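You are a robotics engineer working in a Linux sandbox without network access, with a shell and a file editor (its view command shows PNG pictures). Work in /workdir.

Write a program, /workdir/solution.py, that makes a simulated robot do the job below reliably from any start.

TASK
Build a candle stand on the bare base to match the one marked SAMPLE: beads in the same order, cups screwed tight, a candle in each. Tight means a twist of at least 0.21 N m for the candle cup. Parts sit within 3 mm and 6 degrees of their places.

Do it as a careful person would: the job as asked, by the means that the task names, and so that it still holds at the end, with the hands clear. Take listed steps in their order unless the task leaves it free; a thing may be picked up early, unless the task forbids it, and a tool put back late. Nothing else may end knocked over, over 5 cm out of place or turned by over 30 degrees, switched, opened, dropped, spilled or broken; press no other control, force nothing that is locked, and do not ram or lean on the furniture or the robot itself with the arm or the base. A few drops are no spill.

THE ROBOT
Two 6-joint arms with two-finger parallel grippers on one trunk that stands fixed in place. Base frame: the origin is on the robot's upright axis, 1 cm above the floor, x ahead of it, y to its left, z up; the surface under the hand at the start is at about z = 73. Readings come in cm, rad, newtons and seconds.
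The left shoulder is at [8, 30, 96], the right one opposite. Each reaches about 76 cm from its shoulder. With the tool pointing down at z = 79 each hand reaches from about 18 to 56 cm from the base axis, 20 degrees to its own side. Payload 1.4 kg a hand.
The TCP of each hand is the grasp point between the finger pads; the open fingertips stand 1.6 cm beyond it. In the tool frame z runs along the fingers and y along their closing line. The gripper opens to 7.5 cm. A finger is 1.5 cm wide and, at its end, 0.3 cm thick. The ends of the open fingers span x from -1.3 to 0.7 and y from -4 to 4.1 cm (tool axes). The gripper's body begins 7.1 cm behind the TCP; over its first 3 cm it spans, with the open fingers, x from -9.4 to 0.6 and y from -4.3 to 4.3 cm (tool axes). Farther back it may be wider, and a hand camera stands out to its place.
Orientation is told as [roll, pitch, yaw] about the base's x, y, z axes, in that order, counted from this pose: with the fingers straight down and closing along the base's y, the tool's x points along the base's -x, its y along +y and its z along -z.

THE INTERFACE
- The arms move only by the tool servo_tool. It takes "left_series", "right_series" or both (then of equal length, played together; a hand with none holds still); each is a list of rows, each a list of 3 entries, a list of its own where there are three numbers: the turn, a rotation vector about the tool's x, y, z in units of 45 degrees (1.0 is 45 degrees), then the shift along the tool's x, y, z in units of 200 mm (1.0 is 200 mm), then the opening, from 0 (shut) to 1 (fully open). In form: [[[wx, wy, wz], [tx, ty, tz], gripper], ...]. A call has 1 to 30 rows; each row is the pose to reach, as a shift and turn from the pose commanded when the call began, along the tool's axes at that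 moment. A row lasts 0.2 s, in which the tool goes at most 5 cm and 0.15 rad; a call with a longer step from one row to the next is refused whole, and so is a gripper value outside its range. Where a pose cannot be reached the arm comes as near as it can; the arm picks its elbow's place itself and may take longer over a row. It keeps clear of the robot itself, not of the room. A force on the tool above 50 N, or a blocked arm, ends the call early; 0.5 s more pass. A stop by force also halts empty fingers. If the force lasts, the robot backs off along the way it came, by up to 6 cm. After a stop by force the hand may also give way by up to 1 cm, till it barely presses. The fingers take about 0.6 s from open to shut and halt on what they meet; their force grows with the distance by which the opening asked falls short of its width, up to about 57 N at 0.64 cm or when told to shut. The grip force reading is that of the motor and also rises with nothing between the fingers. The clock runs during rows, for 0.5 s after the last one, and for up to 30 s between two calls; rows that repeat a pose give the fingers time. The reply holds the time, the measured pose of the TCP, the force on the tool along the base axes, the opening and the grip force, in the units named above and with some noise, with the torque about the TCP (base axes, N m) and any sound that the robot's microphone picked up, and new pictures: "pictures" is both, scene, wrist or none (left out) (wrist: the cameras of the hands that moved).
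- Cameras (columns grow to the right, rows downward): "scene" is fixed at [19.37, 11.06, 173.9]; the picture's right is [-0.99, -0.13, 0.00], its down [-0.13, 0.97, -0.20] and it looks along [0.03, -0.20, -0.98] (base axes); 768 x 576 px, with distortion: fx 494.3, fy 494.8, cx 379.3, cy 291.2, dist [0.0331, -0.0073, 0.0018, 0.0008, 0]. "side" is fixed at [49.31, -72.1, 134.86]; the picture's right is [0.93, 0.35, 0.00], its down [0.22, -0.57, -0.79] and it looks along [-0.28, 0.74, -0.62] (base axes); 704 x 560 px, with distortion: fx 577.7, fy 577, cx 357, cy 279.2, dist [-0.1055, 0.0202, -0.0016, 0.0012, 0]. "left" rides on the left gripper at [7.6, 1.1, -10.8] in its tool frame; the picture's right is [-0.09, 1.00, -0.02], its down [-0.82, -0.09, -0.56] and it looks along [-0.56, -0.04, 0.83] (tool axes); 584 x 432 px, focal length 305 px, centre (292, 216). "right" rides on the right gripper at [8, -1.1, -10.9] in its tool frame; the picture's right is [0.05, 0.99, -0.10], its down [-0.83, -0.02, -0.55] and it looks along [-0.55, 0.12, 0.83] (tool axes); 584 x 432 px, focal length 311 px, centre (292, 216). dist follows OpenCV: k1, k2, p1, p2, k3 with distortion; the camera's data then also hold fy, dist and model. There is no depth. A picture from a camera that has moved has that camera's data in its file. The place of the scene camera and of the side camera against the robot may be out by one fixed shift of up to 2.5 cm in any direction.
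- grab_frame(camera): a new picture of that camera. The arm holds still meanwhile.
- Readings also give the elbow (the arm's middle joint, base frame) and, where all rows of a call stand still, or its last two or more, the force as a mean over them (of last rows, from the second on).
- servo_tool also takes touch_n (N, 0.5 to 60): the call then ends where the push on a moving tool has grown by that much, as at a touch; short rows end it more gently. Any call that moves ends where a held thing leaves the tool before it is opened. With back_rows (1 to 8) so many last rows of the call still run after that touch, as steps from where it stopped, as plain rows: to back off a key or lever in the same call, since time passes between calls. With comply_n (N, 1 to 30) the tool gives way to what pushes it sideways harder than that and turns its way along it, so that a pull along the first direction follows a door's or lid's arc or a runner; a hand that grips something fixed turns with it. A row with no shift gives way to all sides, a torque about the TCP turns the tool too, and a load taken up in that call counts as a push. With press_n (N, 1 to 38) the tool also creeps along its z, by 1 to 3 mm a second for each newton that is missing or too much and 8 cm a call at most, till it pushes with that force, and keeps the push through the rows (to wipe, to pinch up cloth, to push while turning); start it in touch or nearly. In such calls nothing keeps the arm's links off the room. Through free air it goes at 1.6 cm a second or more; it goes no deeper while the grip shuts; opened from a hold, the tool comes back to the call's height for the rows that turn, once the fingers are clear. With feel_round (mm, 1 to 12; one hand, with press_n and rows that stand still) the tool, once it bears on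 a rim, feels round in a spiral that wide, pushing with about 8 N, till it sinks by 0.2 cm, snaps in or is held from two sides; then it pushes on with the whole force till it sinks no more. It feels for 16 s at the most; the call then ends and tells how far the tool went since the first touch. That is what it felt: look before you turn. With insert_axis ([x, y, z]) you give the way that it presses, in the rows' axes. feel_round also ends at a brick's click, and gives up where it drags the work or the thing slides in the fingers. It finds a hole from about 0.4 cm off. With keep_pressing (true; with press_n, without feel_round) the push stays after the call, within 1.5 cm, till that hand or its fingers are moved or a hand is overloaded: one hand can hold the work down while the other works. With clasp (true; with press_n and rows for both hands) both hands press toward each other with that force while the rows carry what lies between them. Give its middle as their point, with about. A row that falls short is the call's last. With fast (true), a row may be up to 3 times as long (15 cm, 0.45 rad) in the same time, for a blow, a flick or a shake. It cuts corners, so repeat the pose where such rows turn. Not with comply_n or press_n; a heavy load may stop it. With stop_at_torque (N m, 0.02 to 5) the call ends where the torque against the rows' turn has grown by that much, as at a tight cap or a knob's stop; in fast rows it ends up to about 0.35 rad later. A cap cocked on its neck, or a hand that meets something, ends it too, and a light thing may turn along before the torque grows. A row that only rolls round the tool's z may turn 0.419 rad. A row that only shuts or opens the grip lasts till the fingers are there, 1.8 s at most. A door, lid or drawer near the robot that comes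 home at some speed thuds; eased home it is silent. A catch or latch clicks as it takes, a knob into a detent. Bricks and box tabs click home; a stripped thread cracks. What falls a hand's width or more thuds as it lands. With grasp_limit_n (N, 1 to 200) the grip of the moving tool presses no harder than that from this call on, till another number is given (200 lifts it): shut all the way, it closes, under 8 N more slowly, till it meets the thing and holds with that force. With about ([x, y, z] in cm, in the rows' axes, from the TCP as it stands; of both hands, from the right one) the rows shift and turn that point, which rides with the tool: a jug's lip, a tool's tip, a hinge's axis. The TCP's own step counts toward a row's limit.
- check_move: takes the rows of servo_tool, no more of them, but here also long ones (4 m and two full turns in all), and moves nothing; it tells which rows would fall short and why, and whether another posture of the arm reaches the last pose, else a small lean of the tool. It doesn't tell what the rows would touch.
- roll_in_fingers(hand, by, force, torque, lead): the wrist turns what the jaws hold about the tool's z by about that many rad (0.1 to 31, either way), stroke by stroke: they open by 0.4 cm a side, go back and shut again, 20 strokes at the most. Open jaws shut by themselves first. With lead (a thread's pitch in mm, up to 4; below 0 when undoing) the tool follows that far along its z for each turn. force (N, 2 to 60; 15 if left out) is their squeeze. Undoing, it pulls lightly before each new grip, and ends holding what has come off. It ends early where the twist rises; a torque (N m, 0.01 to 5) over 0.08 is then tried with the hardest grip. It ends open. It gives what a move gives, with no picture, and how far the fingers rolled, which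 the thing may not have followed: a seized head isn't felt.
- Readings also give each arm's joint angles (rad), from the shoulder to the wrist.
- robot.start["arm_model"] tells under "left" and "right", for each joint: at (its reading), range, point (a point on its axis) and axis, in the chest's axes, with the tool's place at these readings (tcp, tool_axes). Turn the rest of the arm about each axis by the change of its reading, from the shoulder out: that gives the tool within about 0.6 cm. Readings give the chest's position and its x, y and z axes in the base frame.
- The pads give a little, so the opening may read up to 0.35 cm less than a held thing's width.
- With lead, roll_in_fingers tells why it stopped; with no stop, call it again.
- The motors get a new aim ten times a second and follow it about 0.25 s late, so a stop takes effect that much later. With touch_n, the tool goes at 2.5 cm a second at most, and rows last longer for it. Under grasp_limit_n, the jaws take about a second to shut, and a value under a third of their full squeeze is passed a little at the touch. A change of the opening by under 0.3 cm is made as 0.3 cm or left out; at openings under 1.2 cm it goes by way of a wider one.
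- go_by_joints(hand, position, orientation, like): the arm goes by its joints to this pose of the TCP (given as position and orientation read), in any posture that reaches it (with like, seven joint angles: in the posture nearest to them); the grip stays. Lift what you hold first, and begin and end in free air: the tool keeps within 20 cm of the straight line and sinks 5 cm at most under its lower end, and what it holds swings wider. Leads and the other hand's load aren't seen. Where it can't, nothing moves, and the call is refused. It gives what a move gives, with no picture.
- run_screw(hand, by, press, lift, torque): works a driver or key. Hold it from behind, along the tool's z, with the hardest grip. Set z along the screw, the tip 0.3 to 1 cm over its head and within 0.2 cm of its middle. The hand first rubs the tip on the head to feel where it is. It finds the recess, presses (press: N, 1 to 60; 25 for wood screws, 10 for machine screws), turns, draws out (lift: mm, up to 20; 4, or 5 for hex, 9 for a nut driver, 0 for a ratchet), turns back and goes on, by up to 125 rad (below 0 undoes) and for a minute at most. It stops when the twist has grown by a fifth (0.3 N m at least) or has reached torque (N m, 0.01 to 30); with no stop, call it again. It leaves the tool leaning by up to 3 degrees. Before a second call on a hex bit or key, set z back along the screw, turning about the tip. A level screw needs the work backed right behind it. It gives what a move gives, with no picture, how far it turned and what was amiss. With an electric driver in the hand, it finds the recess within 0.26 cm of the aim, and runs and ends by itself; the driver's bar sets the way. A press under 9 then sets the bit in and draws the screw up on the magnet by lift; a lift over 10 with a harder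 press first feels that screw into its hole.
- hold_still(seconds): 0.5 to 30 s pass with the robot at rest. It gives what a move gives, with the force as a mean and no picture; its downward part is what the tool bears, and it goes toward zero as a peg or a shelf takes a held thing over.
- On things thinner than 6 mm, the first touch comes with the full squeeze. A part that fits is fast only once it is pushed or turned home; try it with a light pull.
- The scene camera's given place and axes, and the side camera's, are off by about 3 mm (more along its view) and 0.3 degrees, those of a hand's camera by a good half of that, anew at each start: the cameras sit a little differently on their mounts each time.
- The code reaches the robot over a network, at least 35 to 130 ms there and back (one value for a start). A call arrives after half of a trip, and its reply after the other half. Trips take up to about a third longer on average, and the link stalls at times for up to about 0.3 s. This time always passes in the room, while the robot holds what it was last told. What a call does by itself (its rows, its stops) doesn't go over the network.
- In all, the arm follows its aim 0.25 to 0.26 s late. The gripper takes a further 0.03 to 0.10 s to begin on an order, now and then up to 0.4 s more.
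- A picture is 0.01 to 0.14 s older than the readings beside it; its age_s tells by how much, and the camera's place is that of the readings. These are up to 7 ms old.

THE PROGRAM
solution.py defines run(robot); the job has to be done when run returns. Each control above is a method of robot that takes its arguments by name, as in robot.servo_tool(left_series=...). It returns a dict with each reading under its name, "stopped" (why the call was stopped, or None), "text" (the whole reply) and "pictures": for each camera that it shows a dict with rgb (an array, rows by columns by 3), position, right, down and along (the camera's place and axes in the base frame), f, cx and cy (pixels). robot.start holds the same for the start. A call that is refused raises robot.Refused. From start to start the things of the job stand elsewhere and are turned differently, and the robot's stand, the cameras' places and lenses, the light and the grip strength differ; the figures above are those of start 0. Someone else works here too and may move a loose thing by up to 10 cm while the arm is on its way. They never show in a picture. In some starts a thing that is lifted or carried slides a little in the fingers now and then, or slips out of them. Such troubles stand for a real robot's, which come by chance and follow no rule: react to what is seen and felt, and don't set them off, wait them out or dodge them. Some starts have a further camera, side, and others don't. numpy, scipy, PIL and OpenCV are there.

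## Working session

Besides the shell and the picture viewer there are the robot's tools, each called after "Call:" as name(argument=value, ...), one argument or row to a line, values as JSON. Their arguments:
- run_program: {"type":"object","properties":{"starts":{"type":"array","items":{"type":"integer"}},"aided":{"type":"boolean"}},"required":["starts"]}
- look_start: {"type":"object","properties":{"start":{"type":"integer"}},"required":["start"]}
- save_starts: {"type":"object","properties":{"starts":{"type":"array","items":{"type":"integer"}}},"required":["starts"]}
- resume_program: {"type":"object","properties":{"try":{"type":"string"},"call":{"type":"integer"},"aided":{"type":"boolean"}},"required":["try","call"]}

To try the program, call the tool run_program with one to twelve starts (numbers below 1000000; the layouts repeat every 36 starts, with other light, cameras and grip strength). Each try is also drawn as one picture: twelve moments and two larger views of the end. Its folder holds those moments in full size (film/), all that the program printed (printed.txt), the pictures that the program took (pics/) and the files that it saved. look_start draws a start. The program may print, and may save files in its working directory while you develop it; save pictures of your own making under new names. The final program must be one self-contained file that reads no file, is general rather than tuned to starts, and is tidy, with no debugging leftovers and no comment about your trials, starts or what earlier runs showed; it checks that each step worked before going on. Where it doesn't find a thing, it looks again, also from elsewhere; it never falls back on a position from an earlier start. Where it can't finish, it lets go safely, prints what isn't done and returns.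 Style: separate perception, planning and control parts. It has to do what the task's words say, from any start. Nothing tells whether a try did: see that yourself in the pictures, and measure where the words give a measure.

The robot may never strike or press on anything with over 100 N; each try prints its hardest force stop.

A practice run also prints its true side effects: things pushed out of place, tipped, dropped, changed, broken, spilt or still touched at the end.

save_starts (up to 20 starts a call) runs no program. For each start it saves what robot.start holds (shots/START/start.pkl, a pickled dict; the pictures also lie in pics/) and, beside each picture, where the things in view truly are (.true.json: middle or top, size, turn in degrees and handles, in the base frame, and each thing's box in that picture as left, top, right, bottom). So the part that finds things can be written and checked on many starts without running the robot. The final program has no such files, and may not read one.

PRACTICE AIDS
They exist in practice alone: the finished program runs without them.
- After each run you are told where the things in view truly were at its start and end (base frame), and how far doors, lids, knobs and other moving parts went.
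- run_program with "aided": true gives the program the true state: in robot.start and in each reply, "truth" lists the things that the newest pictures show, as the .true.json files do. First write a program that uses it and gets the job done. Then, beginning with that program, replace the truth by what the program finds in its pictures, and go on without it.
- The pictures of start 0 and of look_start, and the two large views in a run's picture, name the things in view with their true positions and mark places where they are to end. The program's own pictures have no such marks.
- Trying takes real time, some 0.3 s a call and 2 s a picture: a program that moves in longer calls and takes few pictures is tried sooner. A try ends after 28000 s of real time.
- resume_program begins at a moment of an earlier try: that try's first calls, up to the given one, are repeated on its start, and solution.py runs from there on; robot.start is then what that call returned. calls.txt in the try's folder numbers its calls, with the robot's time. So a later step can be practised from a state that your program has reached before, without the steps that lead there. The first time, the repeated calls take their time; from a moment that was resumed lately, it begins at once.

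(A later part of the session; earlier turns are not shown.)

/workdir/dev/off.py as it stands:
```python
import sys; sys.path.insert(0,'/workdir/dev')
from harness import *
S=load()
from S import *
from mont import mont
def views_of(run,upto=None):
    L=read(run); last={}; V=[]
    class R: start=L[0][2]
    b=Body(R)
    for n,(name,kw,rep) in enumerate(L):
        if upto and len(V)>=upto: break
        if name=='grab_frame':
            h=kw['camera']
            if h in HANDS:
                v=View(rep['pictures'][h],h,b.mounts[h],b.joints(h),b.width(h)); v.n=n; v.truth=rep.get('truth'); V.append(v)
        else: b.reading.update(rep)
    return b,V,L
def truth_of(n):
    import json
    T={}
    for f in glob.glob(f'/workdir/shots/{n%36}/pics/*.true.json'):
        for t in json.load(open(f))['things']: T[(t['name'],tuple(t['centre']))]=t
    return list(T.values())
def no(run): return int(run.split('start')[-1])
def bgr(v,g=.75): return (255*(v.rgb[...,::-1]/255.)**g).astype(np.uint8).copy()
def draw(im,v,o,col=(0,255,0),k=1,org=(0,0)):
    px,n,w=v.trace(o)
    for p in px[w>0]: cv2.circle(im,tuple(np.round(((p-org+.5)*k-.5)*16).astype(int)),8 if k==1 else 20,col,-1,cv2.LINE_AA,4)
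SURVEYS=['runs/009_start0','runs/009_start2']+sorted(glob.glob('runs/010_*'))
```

```bash
cd /workdir && cat src/g_arm.py src/h_job.py
```

```text
class Arm:
    """One arm's moves and looks, in true poses."""

    WIND_UP = np.array([0.02, 0.0, 0.0, 0.0, 0.03, 0.03])  # joint turns that take up the friction one way

    def __init__(self, body, planner):
        self.body, self.planner = body, planner
        self.hand, self.scene, self.chain = planner.hand, planner.scene, planner.chain
        self.load = None
        self.lag = np.zeros(6)  # how far the joints come to rest off their command
        self.play = Pose(np.eye(3), np.zeros(3))  # how far the last view stood off the calibration

    @property
    def pose(self):
        return self.play @ self.scene.calibration.true_pose(self.hand, self.body.pose(self.hand))

    @property
    def width(self):
        return self.body.width(self.hand)

    def told(self, pose):
        return self.planner.told(self.play.inverse() @ pose)

    def aim(self, pose, wind_up=0.0):
        """The command that brings the tool to rest at this pose."""
        told = self.told(pose)
        q = self.chain.inverse(told)[0]
        led = self.chain.forward(q - self.lag + wind_up * self.WIND_UP)[0]
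        return self.planner.drawn_in(led @ self.chain.forward(q)[0].inverse() @ told)

    def command(self, aims, step=3.0, spin=0.14, **options):
        """Goes straight from one command to the next. Returns why the robot stopped, or None."""
        rows = []
        for start, end in itertools.pairwise([self.body.command[self.hand], *aims]):
            distance, angle = start.gap(end)
            count = int(max(distance / step, angle / spin)) + 1
            rows += [start.toward(end, (k + 1) / count) for k in range(count)]
        return self.body.follow(self.hand, rows, **options)

    def move(self, poses, **options):
        stopped = self.command([self.aim(pose) for pose in poses], **options)
        if stopped:
            raise Setback(f"the {self.hand} arm stopped: {stopped}")

    def set_jaws(self, opening, squeeze=200):
        self.command([self.body.command[self.hand]] * 2, opening=opening, grasp_limit_n=squeeze)

    def travel(self, goal, opening=None):
        """Goes up, across and down to the goal, clear of everything on the table."""
        over_start, over_goal = self.planner.route(self.pose, goal, max(opening or 0, self.width), self.load)
        self.move([over_start, over_start, *self.planner.swing(over_start, over_goal), over_goal, goal],
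                  step=3.8, opening=opening)

    def learn_lag(self, goal, gain):
        miss = self.chain.inverse(self.body.pose(self.hand))[0] - self.chain.inverse(self.told(goal))[0]
        self.lag = np.clip(self.lag + gain * miss, -0.12, 0.12)

    def settle(self, goal, tolerance, tries=4):
        """Comes down on the goal, always the same way, till the fingertips rest within tolerance."""
        above = goal.shifted(1.8 * UP)
        for attempt in range(tries):
            stopped = self.command([self.aim(above), self.aim(above, 1), self.aim(above, 1), self.aim(above),
                                    self.aim(goal)], step=1.0)
            if stopped:
                raise Setback(f"the {self.hand} arm stopped: {stopped}")
            miss = self.pose.to_world(2 * UP) - goal.to_world(2 * UP)
            self.learn_lag(goal, 0.5 if attempt else 0.7)
            log('    settle', miss, self.lag / DEG)  #DBG
            if norm(miss * [1, 1, 0.5]) < tolerance:
                break

    def snap(self):
        return View(self.body.picture(self.hand), self.hand, self.body.mounts[self.hand],
                    self.body.joints(self.hand), self.width)

    def look(self, base_shift=0.0):
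        """Takes a view into the scene. Returns it, and how well each known thing showed."""
        view = self.snap()
        self.scene.calibration.aim(view)
        clear = view.clear.copy()
        if self.load:
            view.cover((view.true_tool @ self.load.pose).to_world(1.06 * load_balls(self.load.kind, self.scene.scale)[:, :3]))
        scores = self.scene.update(view, base_shift)
        view.clear = clear
        self.play = view.true_tool @ self.scene.calibration.true_pose(self.hand, view.tool).inverse()
        probe('look', self, view, scores)  #DBG
        return view, scores

    def pick(self, part, grasp):
        """Takes a part off the table and notes how it sits between the fingers."""
        scene, opening = self.scene, opening_for(part.kind, self.scene.scale)
        reach = grasp.p - scene.foot(part.spot)
        self.travel(self.planner.drawn_in(grasp.shifted((9.0 - reach[2]) * UP)), opening)
        for tolerance in (0.25, 0.15, 0.15):
            if (self.look()[1][part] or 0) < 0.3:
                raise Setback(f"the {part.kind} is not where it was")
            grasp = Pose(grasp.R, scene.foot(part.spot) + reach)
            if norm(self.pose.p - grasp.p) < 0.22:
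                break
            self.settle(grasp, tolerance, 3)
        foot, width = scene.foot(part.spot), 2 * scene.scale * part.shape.radius
        self.set_jaws(0.0, SQUEEZES[part.kind])
        scene.parts.remove(part)
        log('  width %.2f of %.2f' % (self.width, width))  #DBG
        if not -0.5 < self.width - width < 0.25:
            raise Setback(f"the fingers missed the {part.kind}")
        self.load = Load(part.kind, self.pose.inverse() @ Pose(np.eye(3), foot))
        view = self.look()[0]
        foot, match = match_standing(view, part.shape, foot, scene.scale, 0.4)
        self.load.pose = view.true_tool.inverse() @ Pose(np.eye(3), foot)
        log('  held', self.load.pose.p, '%.2f' % match.score)  #DBG

    def let_go(self, rise):
        """Opens the fingers and draws them straight up."""
        here = self.pose
        self.set_jaws(self.width + 1.9)
        self.load = None
        self.move([here.shifted(rise * UP)], step=1.5)

    def put(self, place):
        """Stands the part in the hand on the table."""
        scene, kind = self.scene, self.load.kind
        pose = self.planner.placing(self.load, place, opening_for(kind, scene.scale), scene.posts())
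        if pose is None:
            raise Setback(f"there is no room to put the {kind} down")
        self.travel(pose.shifted(4 * UP))
        self.look()
        pose = pose.shifted((scene.table - (pose @ self.load.pose).p[2]) * UP)
        self.settle(pose.shifted(0.4 * UP), 0.25, 2)
        self.move([pose.shifted(-0.12 * UP)], step=0.3)
        part = Part(kind, Spot((self.pose @ self.load.pose).p[:2]))
        self.let_go(4.0)
        scene.parts.append(part)
        if (self.look()[1][part] or 0) < 0.3:
            raise Setback(f"the {kind} doesn't stand where it was put")

    def move_base(self, grasp, site):
        """Carries the base by its middle rod to the site."""
        scene = self.scene
        hold = scene.calibration.frame(scene.base).inverse() @ grasp
        self.travel(self.planner.drawn_in(grasp.shifted(5 * UP)), opening_for("base", 1))
        for tolerance in (0.25, 0.15):
            if (self.look()[1][scene.base] or 0) < 0.35:
                raise Setback("the base is not where it was")
            self.settle(scene.calibration.frame(scene.base) @ hold, tolerance, 3)
        self.set_jaws(0.0)
        log('  width %.2f' % self.width)  #DBG
        if not 0.12 < self.width < 0.8:
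            raise Setback("the fingers missed the rod")
        start, end = (scene.calibration.frame(spot) @ hold for spot in (scene.base, site))
        scene.base, self.load, unloaded = None, Load("base", hold.inverse()), self.lag
        for _ in range(7):
            self.move([start.shifted(2 * UP)], step=1.0)
            self.learn_lag(start.shifted(2 * UP), 0.9)
            log('    lift', self.pose.p - start.p, self.lag / DEG)  #DBG
            if self.pose.p[2] > start.p[2] + 1.2:
                break
        self.travel(end.shifted(2.5 * UP))
        self.learn_lag(end.shifted(2.5 * UP), 0.9)
        log('    there', self.pose.p - end.p, self.lag / DEG)  #DBG
        self.move([end], step=0.5)
        self.lag = unloaded
        self.move([end], step=0.5)
        log('    down', self.pose.p - end.p)  #DBG
        frame = self.pose @ self.load.pose
        self.let_go(5.5)
        scene.base = Spot(frame.p[:2], bearing(frame.R[:, 0]))
        self.travel(self.planner.outlook(site.xy), FULL_OPENING)
        if (self.look(1.5)[1][scene.base] or 0) < 0.3:
            raise Setback("the base doesn't stand where it was put")


class Builder:
    """The work on the stand, done by one arm with the fingers straight down."""

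    def __init__(self, arm):
        self.arm, self.scene, self.planner = arm, arm.scene, arm.planner

    def sight_base(self, shift=0.4):
        view, scores = self.arm.look(shift)
        if (scores[self.scene.base] or 0) < 0.27:
            raise Setback("the base is not where it was")

    def insert(self, rod):
        """Brings the part in the hand onto the rod's tip, or into its cup."""
        arm, scene, load = self.arm, self.scene, self.arm.load
        mouth = mouth_of(rod, len(scene.stacks[rod]))
        yaw = self.planner.stacking_yaw(load, rod)

        def over(height, aside=np.zeros(3)):
            pose = self.planner.placings(load, scene.on_stand(scene.base, mouth) + height * UP, [yaw])[yaw]
            return pose.shifted(pose.R @ aside)

        def offset():
            return over(0).R.T @ ((arm.pose @ load.pose).p - scene.on_stand(scene.base, mouth))

        arm.travel(over(3.2))
        self.sight_base()
        for aside in [(0, 0), (0, 0), (1, 0), (-1, 0), (0, 1), (0, -1), (2, 0), (-2, 0), (1, 1), (-1, 1), (1, -1), (-1, -1)]:
            aside = 0.13 * np.r_[aside, 0]
            for _ in range(3):
                arm.settle(over(0.45, aside), 0.07, 5)
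                self.sight_base()
                log('   poised', offset())  #DBG
                if norm((offset() - aside)[:2]) < 0.09:
                    break
            poised = arm.pose
            start = arm.body.command[arm.hand]
            down = arm.aim(poised.shifted((offset()[2] - 0.85) * UP)) @ arm.aim(poised).inverse() @ start
            arm.command([down], step=0.35)
            before = offset()
            self.sight_base()
            log('  peck', load.kind, before, offset())  #DBG
            if offset()[2] > (0.25 if load.kind == "cup" else 0.45):
                return over
            arm.move([poised.shifted(UP)], step=0.7)
        raise Setback(f"the {load.kind} doesn't go on")

    def lower(self, rod, over):
        scene = self.scene
        level = len(scene.stacks[rod])
        way = scene.scale * (mouth_of(rod, level) - seat_of(rod, level))[2]
        way = min(way + (0.6 if self.arm.load.kind == "candle" else -0.1), LONGEST_PASS)
        self.arm.move([over(-height) for height in np.linspace(0.85, way, int(way) + 1)[1:]], step=1.0)
        log('  lowered', self.arm.pose.p - over(-way).p)  #DBG
        scene.stacks[rod].append(self.arm.load.kind)
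        self.arm.let_go(way + 2.5)
        self.sight_base()

    def screw(self, rod):
        arm, scene = self.arm, self.scene
        seat = seat_of(rod, ROD_BEADS[rod])
        held = arm.load
        height = (arm.pose @ held.pose).p[2] - scene.on_stand(scene.base, seat)[2]
        yaw = wrap(bearing(-arm.pose.R[:, 0]) - self.planner.azimuth(arm.pose.p)) / DEG
        most, least = self.planner.stroke_range(held, rod)
        scene.stacks[rod].append("cup")

        def poses(yaws, height):
            foot = scene.on_stand(scene.base, seat) + height * UP
            return list(self.planner.placings(held, foot, yaws).values())

        def now():
            return wrap(bearing(-arm.pose.R[:, 0]) - self.planner.azimuth(arm.pose.p)) / DEG

        def note(what):
            r = arm.body.reading
            probe('cup', what, now(), (arm.pose @ held.pose).p - scene.on_stand(scene.base, seat), r[arm.hand + '_force'], r[arm.hand + '_wrist_torque'], arm.pose.p)

        def regrip():
            arm.move(poses([now()], height))
            arm.set_jaws(arm.width + 1.8)
            arm.load = None
            arm.move(poses(np.linspace(now(), most, 12), height), spin=0.4, fast=True)
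            self.sight_base(1.0)
            arm.move(poses([most], height))
            arm.set_jaws(0.0, 200)
            arm.load = held
            note('back')

        total, over = 0, 0
        log('  screw', yaw, most, least, height)
        arm.set_jaws(0.0, 200)
        for stroke in range(10):
            if rod == 0:
                for y in np.arange(yaw - 20, least - 1, -20):
                    arm.move(poses([y + 13, y + 6.5, y], height - (1.0 if total < 700 else 2.5)))
                    note('step')
                    over += abs(arm.body.twist(arm.hand)) > 0.45
                total += yaw - y
                if over > 3:
                    break
            else:
                yaws = np.linspace(yaw, least, int((yaw - least) / 7.5) + 2)
                arm.move(poses([yaw], height - (1.0 if total < 700 else 2.5)), step=0.7)
                note('press')
                stopped = arm.command([arm.aim(p) for p in poses(yaws, height - (1.0 if total < 700 else 2.5))], stop_at_torque=0.3)
                note('stop' if stopped else 'full')
                total += yaw - now()
                if stopped and total > 700:
                    y0 = now()
                    for y in np.arange(y0, max(y0 - 30, -112), -5):
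                        arm.move(poses([y], height - 2.5))
                        note('more')
                    break
            height = max(0.33 - total / 3600, 0)
            regrip()
            yaw = most
        log('  total', total)
        arm.move(poses([now()], height))
        arm.let_go(4)
        self.sight_base(1.5)
class Job:
    """Takes the steps that the stand still needs, and looks again after each setback."""

    # azimuth, distance from the shoulder, lean and yaw of the hands for the survey
    OUTLOOKS = ((24, 31, 5, 10), (10, 24, 0, 0), (-22, 24, 0, -20), (-52, 26, 0, 15), (-35, 33, 0, 70),
                (-48, 38, 10, 0), (-32, 42, 18, 10), (-8, 42, 18, -15), (12, 37, 8, -10), (-18, 34, 5, 5),
                (0, 32, 0, -70))

    def __init__(self, robot):
        self.body = Body(robot)
        self.scene = Scene(self.body.chains, 74.0)
        self.planners = {hand: ArmPlanner(hand, self.scene, self.body.mounts[hand]) for hand in HANDS}
        self.arms = {hand: Arm(self.body, self.planners[hand]) for hand in HANDS}
        self.wanted = self.builder = self.active = None

    def rest(self, arm):
        return arm.planner.polar(30, 24, 99)

    def use(self, hand):
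        """The arm of that hand, once the other one is out of the way."""
        if self.active and self.active.hand != hand:
            self.active.travel(self.rest(self.active))
        self.active = self.arms.get(hand)
        return self.active

    def survey(self):
        def swing(arm, goal):
            arm.move(arm.planner.swing(arm.pose, goal), step=3.8, opening=FULL_OPENING)

        scene, views = self.scene, []
        for arm in self.arms.values():
            if arm.pose.p[2] < 96:
                arm.move([arm.pose.shifted((97 - arm.pose.p[2]) * UP)])
        for arm in self.arms.values():
            swing(arm, self.rest(arm))
        for arm in self.arms.values():
            for azimuth, distance, lean, yaw in self.OUTLOOKS:
                swing(arm, arm.planner.polar(azimuth, distance, 98, lean, yaw))
                views.append(arm.snap())
            swing(arm, self.rest(arm))
        self.active = None
        if self.wanted is None:
            scene.calibrate(views)
        for view in views:
            scene.calibration.aim(view)
        scene.survey(views)
        if not (scene.base and scene.sample):
            raise Setback("the base and the sample weren't both found")
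        if self.wanted is None:
            self.wanted = [beads + ["cup", "candle"] for beads in scene.read_sample(views)]
        probe('survey', self)  #DBG

    def fetch(self, part, planner, keep_off=None):
        plan = plan_fetch(self.planners, planner, part, keep_off)
        if plan is None:
            raise Setback(f"no hand can get at the {part.kind}")
        hand, grasp, place = plan
        log('FETCH', part.kind, hand, part.spot.xy, place, 'lean %.0f' % (np.arccos(min(1, -grasp.R[2, 2])) / DEG))  #DBG
        self.use(hand).pick(part, grasp)
        self.active.put(place)

    def site_base(self):
        """Has the base stand where one arm can work on all of its rods."""
        scene = self.scene
        for planner, site in base_sites(self.planners)[:30]:
            if site is scene.base:
                self.builder = Builder(self.arms[planner.hand])
                return
            if plan_base_move(self.planners, site):
                for part in [part for part in scene.parts if plate_distance(site, part.spot.xy) < 3.3]:
                    self.fetch(part, planner, site)
                hand, grasp = plan_base_move(self.planners, site)
                log('BASE', hand, scene.base, site, 'lean %.0f' % (np.arccos(min(1, -grasp.R[2, 2])) / DEG))  #DBG
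                self.use(hand).move_base(grasp, site)
                return
        raise Setback("the base can't be brought within reach")

    def missing(self):
        """(rod, kind) of the parts that aren't on yet: beads, cups, then candles, the middle rod last."""
        steps = [(rod, kind) for rod in (0, 2, 1) for kind in self.wanted[rod][len(self.scene.stacks[rod]):]]
        return sorted(steps, key=lambda step: (step[1] == "candle", step[1] == "cup"))

    def add_part(self, rod, kind):
        planner = self.builder.planner
        parts = sorted((part for part in self.scene.parts if part.kind == kind),
                       key=lambda part: planner.distance(part.spot.xy))
        if not parts:
            raise Setback(f"no {kind} was found")
        for part in parts:
            if grasp := plan_grasp(planner, part):
                break
        else:
            return self.fetch(parts[0], planner)
        log('ADD', rod, kind, planner.hand, part.spot.xy, 't %.0f' % self.body.reading['t'])  #DBG
        self.use(planner.hand).pick(part, grasp)
        over = self.builder.insert(rod)
        if kind == "cup":
            self.builder.screw(rod)
        else:
            self.builder.lower(rod, over)

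    def run(self):
        self.survey()
        while not self.builder:
            self.site_base()
        while self.missing():
            self.add_part(*self.missing()[0])
        self.use(None)


def run(robot):
    Job(robot).run()
```

```bash
cd /workdir && cat dev/live.py dev/stub.py dev/ed.py dev/ov.py
```

```text
import sys; sys.path.insert(0,'/workdir/dev')
from harness import *
S=load('built.py')
from S import *
def main(robot,body=None):
    r=Rec(robot); vf=open('views.pkl','wb'); prev={}
    def probe(what,*a):
        if what=='look':
            arm,v,scores=a; sc=arm.scene
            low=['%s%s %.2f'%(p.kind[:3],np.round(p.spot.xy).astype(int),s) for p,s in scores.items() if p is not sc.base and s is not None and s<.3]
            b=scores.get(sc.base)
            P('   look #%d'%r.n,'base',b if b is None else '%.2f'%b,'n',sum(s is not None for s in scores.values()),'play',v.true_tool.p-sc.calibration.true_pose(arm.hand,v.tool).p,'tb %.2f sc %.3f'%(sc.table,sc.scale),*low)
            pickle.dump(dict(n=r.n,hand=arm.hand,pose=v.pose,true_tool=v.true_tool,load=arm.load,table=sc.table,scale=sc.scale,base=sc.base,sample=sc.sample,stacks=sc.stacks,parts=sc.parts,fn=[f.name for f in traceback.extract_stack()[-5:-1]]),vf); vf.flush()
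        if what=='cup':
            T=r.last.get('truth') or []; T=T['things'] if isinstance(T,dict) else T
            c=min([t for t in T if 'cup' in t['name']],key=lambda t:norm(a[5]-t['centre']),default=None); b=[t for t in T if 'bare' in t['name']]
            P('   cup #%d'%r.n,a[0],'%.0f'%a[1],a[2],a[3],a[4],*(['T',c['centre'][2],c['yaw'],c['tilt']] if c else []),*([b[0]['centre'][:2],b[0]['yaw']] if b else []))
        if what=='survey':
            j=a[0]; sc=j.scene
            P('SURVEY #%d'%r.n,len(sc.parts),' '.join('%s%.2f'%(p.kind[:2],p.score) for p in sc.parts),'/'.join(''.join((k or '?')[0] for k in w) for w in j.wanted),'tb %.2f sc %.3f'%(sc.table,sc.scale))
    S.probe=probe; t=time.time()
    try: (body or S.run)(r)
    except Exception: P(traceback.format_exc()[-1500:])
    P('END calls %d t %.0f real %.0f'%(r.n,r.last['t'],time.time()-t))
import sys; sys.path.insert(0,'/workdir/dev')
import live
def run(robot): live.main(robot)
def sub(f,a,b,c=1):
    f='/workdir/'+f if '/' in f else [x for x in __import__('glob').glob('/workdir/src/%s*.py'%f)][0]
    s=open(f).read(); assert a in s,(f,a); open(f,'w').write(s.replace(a,b,c))
def cut(f,a,b,new):
    f='/workdir/'+f if '/' in f else [x for x in __import__('glob').glob('/workdir/src/%s*.py'%f)][0]
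    s=open(f).read(); i=s.index(a); j=s.index(b,i+1) if b else len(s); open(f,'w').write(s[:i]+new+s[j:])
from off import *
def loadviews(run):
    b,V,L=views_of(run); byn={v.n:v for v in V}; f=open(run+'/views.pkl','rb'); out={}
    while True:
        try: d=pickle.load(f)
        except Exception: break
        v=byn[d['n']]; v.pose,v.true_tool,v.d=d['pose'],d['true_tool'],d; out[d['n']]=v
    return out,L
def overlay(v,box=None,k=3):
    d=v.d; im=bgr(v,.6)
    if box is None:
        c=v.project(v.true_tool.to_world([0,0,2.5])).astype(int); box=(c[0]-100,max(c[1]-130,0),200,200)
    x,y,w,h=box; im=cv2.resize(im[y:y+h,x:x+w],None,fx=k,fy=k,interpolation=cv2.INTER_CUBIC)
    if d['base']:
        fr=Pose(turn(d['base'].yaw*UP),np.r_[d['base'].xy,d['table']])
        draw(im,v,stand_outline(d['stacks'],fr.to_local(v.pose.p)/d['scale']).placed(fr,d['scale']),(0,255,0),k,(x,y))
    for p in d['parts']: draw(im,v,outline_of(p.shape,Pose(np.eye(3),np.r_[p.spot.xy,d['table']]),d['scale'],v),(255,255,0),k,(x,y))
    if d['load'] and d['load'].kind!='base': draw(im,v,outline_of(SHAPES[d['load'].kind],v.true_tool@d['load'].pose,d['scale'],v),(255,0,0),k,(x,y))
    return im
if __name__=='__main__':
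    ims=[];lab=[];full=sys.argv[1]=='full'
    for a in sys.argv[2:]:
        r,ns=a.split(':'); V,L=loadviews('runs/'+r)
        for n in ns.split(','):
            v=V[int(n)] if int(n)>0 else list(V.values())[int(n)]
            ims.append(overlay(v,(0,0,584,432),1) if full else overlay(v)); lab.append('%s %d'%(r[9:],v.n))
    mont(ims,'view/a.png',min(3,len(ims)),1,lab)
```

```bash
cd /workdir && cat dev/harness.py dev/off.py dev/t16.py dev/t19.py dev/t13.py dev/t9.py dev/mont.py; ls runs; du -sh runs; df -h /workdir | tail -1
```

```text
import sys,os,glob,pickle,types,builtins,traceback,time
import numpy as np
np.set_printoptions(suppress=True,precision=2,linewidth=200)
def source(files=None):
    return '\n\n'.join(open(f).read() for f in (files or sorted(glob.glob('/workdir/src/*.py'))))
def load(save=None):
    m=types.ModuleType('S'); sys.modules['S']=m; m.log=(lambda *a:P(*a)) if save else (lambda *a:print(*a,end=' | '))
    m.probe=lambda *a:None
    if save:
        open(save,'w').write(source()); exec(compile(open(save).read(),save,'exec'),m.__dict__)
    else:
        for f in sorted(glob.glob('/workdir/src/*.py')): exec(compile(open(f).read(),f,'exec'),m.__dict__)
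    return m
_f=None
def P(*a):
    global _f
    if _f is None: _f=open('out.txt','w')
    builtins.print(*a,file=_f,flush=True)
def startno(): return int(os.getcwd().split('start')[-1].split('_')[0])
def slim(rep):
    rep=dict(rep); rep['pictures']={k:{a:b for a,b in v.items() if a!='rgb'} for k,v in (rep.get('pictures') or {}).items()}
    return rep
class Rec:
    """records calls; pictures are read back from pics/"""
    def __init__(s,robot):
        s._r=robot; s.start=robot.start; s.Refused=robot.Refused; s.n=0; s.last=robot.start
        s._f=open('rec.pkl','wb'); pickle.dump(('start',{},slim(robot.start)),s._f); s._f.flush()
    def __getattr__(s,name):
        def call(**kw):
            s.n+=1
            try: rep=getattr(s._r,name)(**kw)
            except s.Refused as e:
                P('REFUSED',s.n,name,e); pickle.dump((name,kw,{'refused':str(e)}),s._f); raise
            pickle.dump((name,kw,slim(rep)),s._f); s._f.flush(); s.last={**s.last,**rep}
            extra=[l for l in rep.get('text','').split('\n') if l and 'joints allow' not in l and not l.startswith(('left_','right_','chest','t:','pictures','picture'))]
            if name!='grab_frame' and (rep.get('stopped') or extra): P('  #%d'%s.n,'TEXT',str(extra)[:400])
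            return rep
        return call
def read(run,pics=True):
    import cv2
    out=[];f=open(run+'/rec.pkl','rb')
    while True:
        try: out.append(pickle.load(f))
        except Exception: break
    class Pic(dict):
        def __missing__(s,k):
            if k=='rgb': return cv2.imread(s['file'])[...,::-1].copy()
            raise KeyError(k)
    files={k:iter(sorted(glob.glob('%s/pics/*_%s.png'%(run,k)),key=lambda f:int(os.path.basename(f).split('_')[0]))) for k in('left','right','scene','side')}
    for n,(name,kw,rep) in enumerate(out):
        for k in list(rep.get('pictures',{})): rep['pictures'][k]=Pic(rep['pictures'][k],file=next(files[k],None))
    return out
import sys; sys.path.insert(0,'/workdir/dev')
from harness import *
S=load()
from S import *
from mont import mont
def views_of(run,upto=None):
    L=read(run); last={}; V=[]
    class R: start=L[0][2]
    b=Body(R)
    for n,(name,kw,rep) in enumerate(L):
        if upto and len(V)>=upto: break
        if name=='grab_frame':
            h=kw['camera']
            if h in HANDS:
                v=View(rep['pictures'][h],h,b.mounts[h],b.joints(h),b.width(h)); v.n=n; v.truth=rep.get('truth'); V.append(v)
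        else: b.reading.update(rep)
    return b,V,L
def truth_of(n):
    import json
    T={}
    for f in glob.glob(f'/workdir/shots/{n%36}/pics/*.true.json'):
        for t in json.load(open(f))['things']: T[(t['name'],tuple(t['centre']))]=t
    return list(T.values())
def no(run): return int(run.split('start')[-1])
def bgr(v,g=.75): return (255*(v.rgb[...,::-1]/255.)**g).astype(np.uint8).copy()
def draw(im,v,o,col=(0,255,0),k=1,org=(0,0)):
    px,n,w=v.trace(o)
    for p in px[w>0]: cv2.circle(im,tuple(np.round(((p-org+.5)*k-.5)*16).astype(int)),8 if k==1 else 20,col,-1,cv2.LINE_AA,4)
SURVEYS=['runs/009_start0','runs/009_start2']+sorted(glob.glob('runs/010_*'))
from ov import *
def collect(runs,kind,D=27):
    C=[]
    for r in runs:
        V,L=loadviews(r)
        for v in V.values():
            d=v.d; s=d['scale']
            for f in [np.r_[p.spot.xy,d['table']] for p in d['parts'] if p.kind==kind]:
                o=outline_of(SHAPES[kind],Pose(np.eye(3),f),s,v)
                if v.sees(o.points).mean()>.9 and norm(f-v.pose.p)<D: C.append((v,f,s))
    return C
def fit(C,kind,make,p0):
    out=[]
    for v,f,s in C:
        f,m0=match_standing(v,SHAPES[kind],f,s,.3)
        m=match_outline(v,lambda c:outline_of(make(*(p0+c[2:])),Pose(np.eye(3),f+np.r_[c[:2],0]),s,v,64),[.3,.3]+[.15]*len(p0))
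        out.append(np.r_[p0+m.change[2:],m0.score,m.score])
    out=np.array(out); print(kind,len(out)); print(np.percentile(out,[15,50,85],axis=0).round(3).tolist())
if __name__=='__main__':
    R=['runs/013_start44','runs/013_start41']
    fit(collect(R,'cup'),'cup',lambda a,b,c,d,e:Turned(1.875,2.6,hollow=(a,e,1.),rings=((a,2.6,1.,(90,)),(b,2.6,1.,(90,0)),(c,d,1.,(0,)))),np.array([1.5,1.8,1.8,.85,1.43]))
    for k in('pearl','metal'): fit(collect(R,k,22),k,lambda a,b,c,d:Turned(1.395,2.12,ball=(a,1.3),rings=((b,d,1.,(90,)),(c,d,.7,(90,50)))),np.array([1.395,.33,.91,2.11]))
    fit(collect(R,'crystal',22),'crystal',lambda a,b,c,d,e:Turned(1.395,2.12,rings=((a,2.1,1.,(90,)),(b,2.12,.5,(90,40)),(c,d,1.,(40,0)),(c,e,.7,(0,-40)))),np.array([.33,.86,1.37,1.52,.6]))
    out=[]
    for r in R:
        V,L=loadviews(r)
        for v in V.values():
            d=v.d; s=d['scale']
            if not d['base']: continue
            fr=Pose(turn(d['base'].yaw*UP),np.r_[d['base'].xy,d['table']])
            if d['load']: v.cover((v.true_tool@d['load'].pose).to_world(load_balls(d['load'].kind,s)[:,:3]))
            for k in range(3):
                f=fr.to_world(s*ROD_FEET[k]); tip=f+s*ROD_TIPS[k]*UP
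                if 'cup' in d['stacks'][k] or not v.sees(tip) or norm(tip-v.pose.p)>24 or unit(v.pose.p-tip)[2]>.92: continue
                m=match_outline(v,lambda c:outline_of(Turned(.25,1,rings=((.25+c[1],ROD_TIPS[k]+c[0],1.,(90,0)),)),Pose(np.eye(3),f+c[2]*unit(np.cross(UP,v.pose.p-tip))),s,v,32),[.5,.1,.2],3)
                if m.score>.5: out.append(np.r_[k,m.change,m.score])
    out=np.array(out)
    for k in range(3): print('rod',k,sum(out[:,0]==k),np.percentile(out[out[:,0]==k,1:],[15,50,85],axis=0).round(2).tolist())
import sys; sys.path.insert(0,'/workdir/dev')
from harness import *
for run in sys.argv[1:]:
    L=read(run); last={}; print(run[-2:],end=' ')
    for n,(name,kw,rep) in enumerate(L):
        if name=='servo_tool' and kw.get('grasp_limit_n',200)<40:
            h='left' if 'left_series' in kw else 'right'
            def g(l):
                p=np.array(l[h+'_position']); c=min(l['truth'],key=lambda t:np.linalg.norm(p-t['centre'])); return c,p
            (c0,p0),(c1,p1)=g(last),g(rep)
            if last[h+'_grip_width']-rep[h+'_grip_width']>.3: print(c0['name'].replace('candle cup','CUP')[:3],'%.1f/%.2f/%d'%(c1['centre'][2]-c0['centre'][2],p1[2]-p0[2],c1['tilt']),end='  ')
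        last.update(rep)
    print()
from off import *
ims=[]
for r in SURVEYS:
    sc,V,s=pickle.load(open('/tmp/sc%d.pkl'%no(r),'rb')); t=time.time()
    pl={h:ArmPlanner(h,sc,[v for v in V if v.hand==h][0].mount) for h in HANDS}
    im=np.dstack([np.clip(sc.room*40,0,120)+sc.map.wood*60]*3).astype(np.uint8)
    ix=lambda p:tuple(np.round(sc.map.index(p))[::-1].astype(int))
    for p in sc.posts(): cv2.circle(im,ix(p),int(p[2]/.3),(0,int(min(255,40+10*(p[3]-sc.table))),255),1)
    sites=base_sites(pl); t1=time.time()-t
    for k,(bu,site) in enumerate(sites[:10]):
        mv=True if site is sc.base else plan_base_move(pl,site)
        if mv: break
    out='%d %s site#%d/%d %s blocked %d'%(no(r),bu.hand,k,len(sites),mv if mv in(True,None) else '%s lean %.0f'%(mv[0],np.arccos(-mv[1].R[2,2])/DEG),sum(plate_distance(site,p.spot.xy)<3.3 for p in sc.parts))
    sc.base=site
    cv2.polylines(im,[np.array([ix(p) for p in sc.on_stand(site,plate_outline().points)])],True,(0,255,0),1)
    for p in sorted(sc.parts,key=lambda p:(p.kind in('cup','candle'),bu.distance(p.spot.xy))):
        if not plan_grasp(bu,p):
            f=plan_fetch(pl,bu,p)
            if f is None: out+=' [FAIL %s %.1f]'%(p.kind,min(q.distance(p.spot.xy) for q in pl.values())); continue
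            out+=' %s%.0f'%(f[0][0],np.arccos(min(1,-f[1].R[2,2]))/DEG); cv2.arrowedLine(im,ix(p.spot.xy),ix(f[2]),(255,255,0),1,tipLength=.05); p.spot=Spot(f[2][:2])
        if p.kind in BEAD_TINTS: sc.parts.remove(p)
    print(out,'%.0fs %.0fs'%(t1,time.time()-t)); ims.append(im[::-1,::-1].copy())
mont(ims[:12],'view/a.png',4,1,[no(r) for r in SURVEYS])
from t7 import *
def do(run):
    b,V,L=views_of(run); sc=Scene(b.chains,74.); t=time.time(); sc.calibrate(V); sc.survey(V); T=truth_of(no(run))
    B=np.array([t['centre'][:2] for t in T if 'bead' in t['name']]); X=np.array([p.spot.xy for p in sc.parts if p.kind in BEAD_TINTS][:7])
    s,a,t0,r=sim(X,B[norm(B[:,None]-X[None]).argmin(0)]); tr=lambda p:(lambda z:np.array([z.real,z.imag]))(s*np.exp(1j*a*DEG)*complex(*p)+t0)
    good={};bad=[];err=0
    for p in sc.parts:
        tt=min(T,key=lambda t:norm(tr(p.spot.xy)-t['centre'][:2])); d=norm(tr(p.spot.xy)-tt['centre'][:2])
        if d<.6 and p.kind in tt['name'].replace('candle cup','cup'): good.setdefault(p.kind,[]).append(p.score); err=max(err,d)
        else: bad.append('%s%s %.2f'%(p.kind,np.round(p.spot.xy),p.score))
    tb=[t for t in T if 'bare' in t['name']][0]
    print(no(run),'%.0fs'%(time.time()-t),sum(map(len,good.values())),' '.join('%s %.2f'%(k[:3],min(v)) for k,v in sorted(good.items())),'err %.2f'%err,'base %.2f %.1f'%(norm(tr(sc.base.xy)-tb['centre'][:2]),wrap(sc.base.yaw/DEG+a-tb['yaw'],180)),'sc %.3f'%(sc.scale*s/(max(tb['size'])/23.1)),
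      '/'.join(''.join((k or '?')[0] for k in r) for r in sc.read_sample(V)),bad[:3])
    return sc,V,max(tb['size'])/23.1/s
if __name__=='__main__':
    ims=[]
    for run in SURVEYS:
        sc,V,_=do(run)
        for v in V: del v.truth

        pickle.dump((sc,V,_),open('/tmp/sc%d.pkl'%no(run),'wb'))
import sys,cv2,numpy as np
def mont(files,out,cols=3,scale=1.0,labels=None):
    ims=[]
    for i,f in enumerate(files):
        im=cv2.imread(f) if isinstance(f,str) else f
        if scale!=1: im=cv2.resize(im,None,fx=scale,fy=scale,interpolation=cv2.INTER_AREA if scale<1 else cv2.INTER_CUBIC)
        im=im.copy()
        if labels: cv2.putText(im,str(labels[i]),(5,20),0,0.7,(0,255,255),2)
        ims.append(im)
    h=max(i.shape[0] for i in ims);w=max(i.shape[1] for i in ims)
    rows=(len(ims)+cols-1)//cols
    M=np.zeros((rows*h,cols*w,3),np.uint8)
    for k,im in enumerate(ims):
        r,c=divmod(k,cols);M[r*h:r*h+im.shape[0],c*w:c*w+im.shape[1]]=im
    cv2.imwrite(out,M)
if __name__=='__main__':
    mont(sys.argv[4:],sys.argv[1],int(sys.argv[2]),float(sys.argv[3]),[f.split('/')[-1][:-4] for f in sys.argv[4:]])
003_start0
003_start15
003_start4
004_start0
004_start112
004_start4
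004_start40
004_start76
005_start0
005_start112
005_start4
005_start40
006_start0
006_start36
007_start36
008_start36
009_start0
009_start1
009_start2
010_start37
010_start39
010_start41
010_start42
010_start44
010_start47
010_start48
010_start50
010_start54
010_start57
010_start59
010_start65
011_start0
011_start41
011_start44
012_start0
013_start0
013_start41
013_start44
014_start0
014_start41
014_start44
014_start48
015_start41
016_start41
995M	runs
/dev/vda        252G  2.9G   79G   4% /
```

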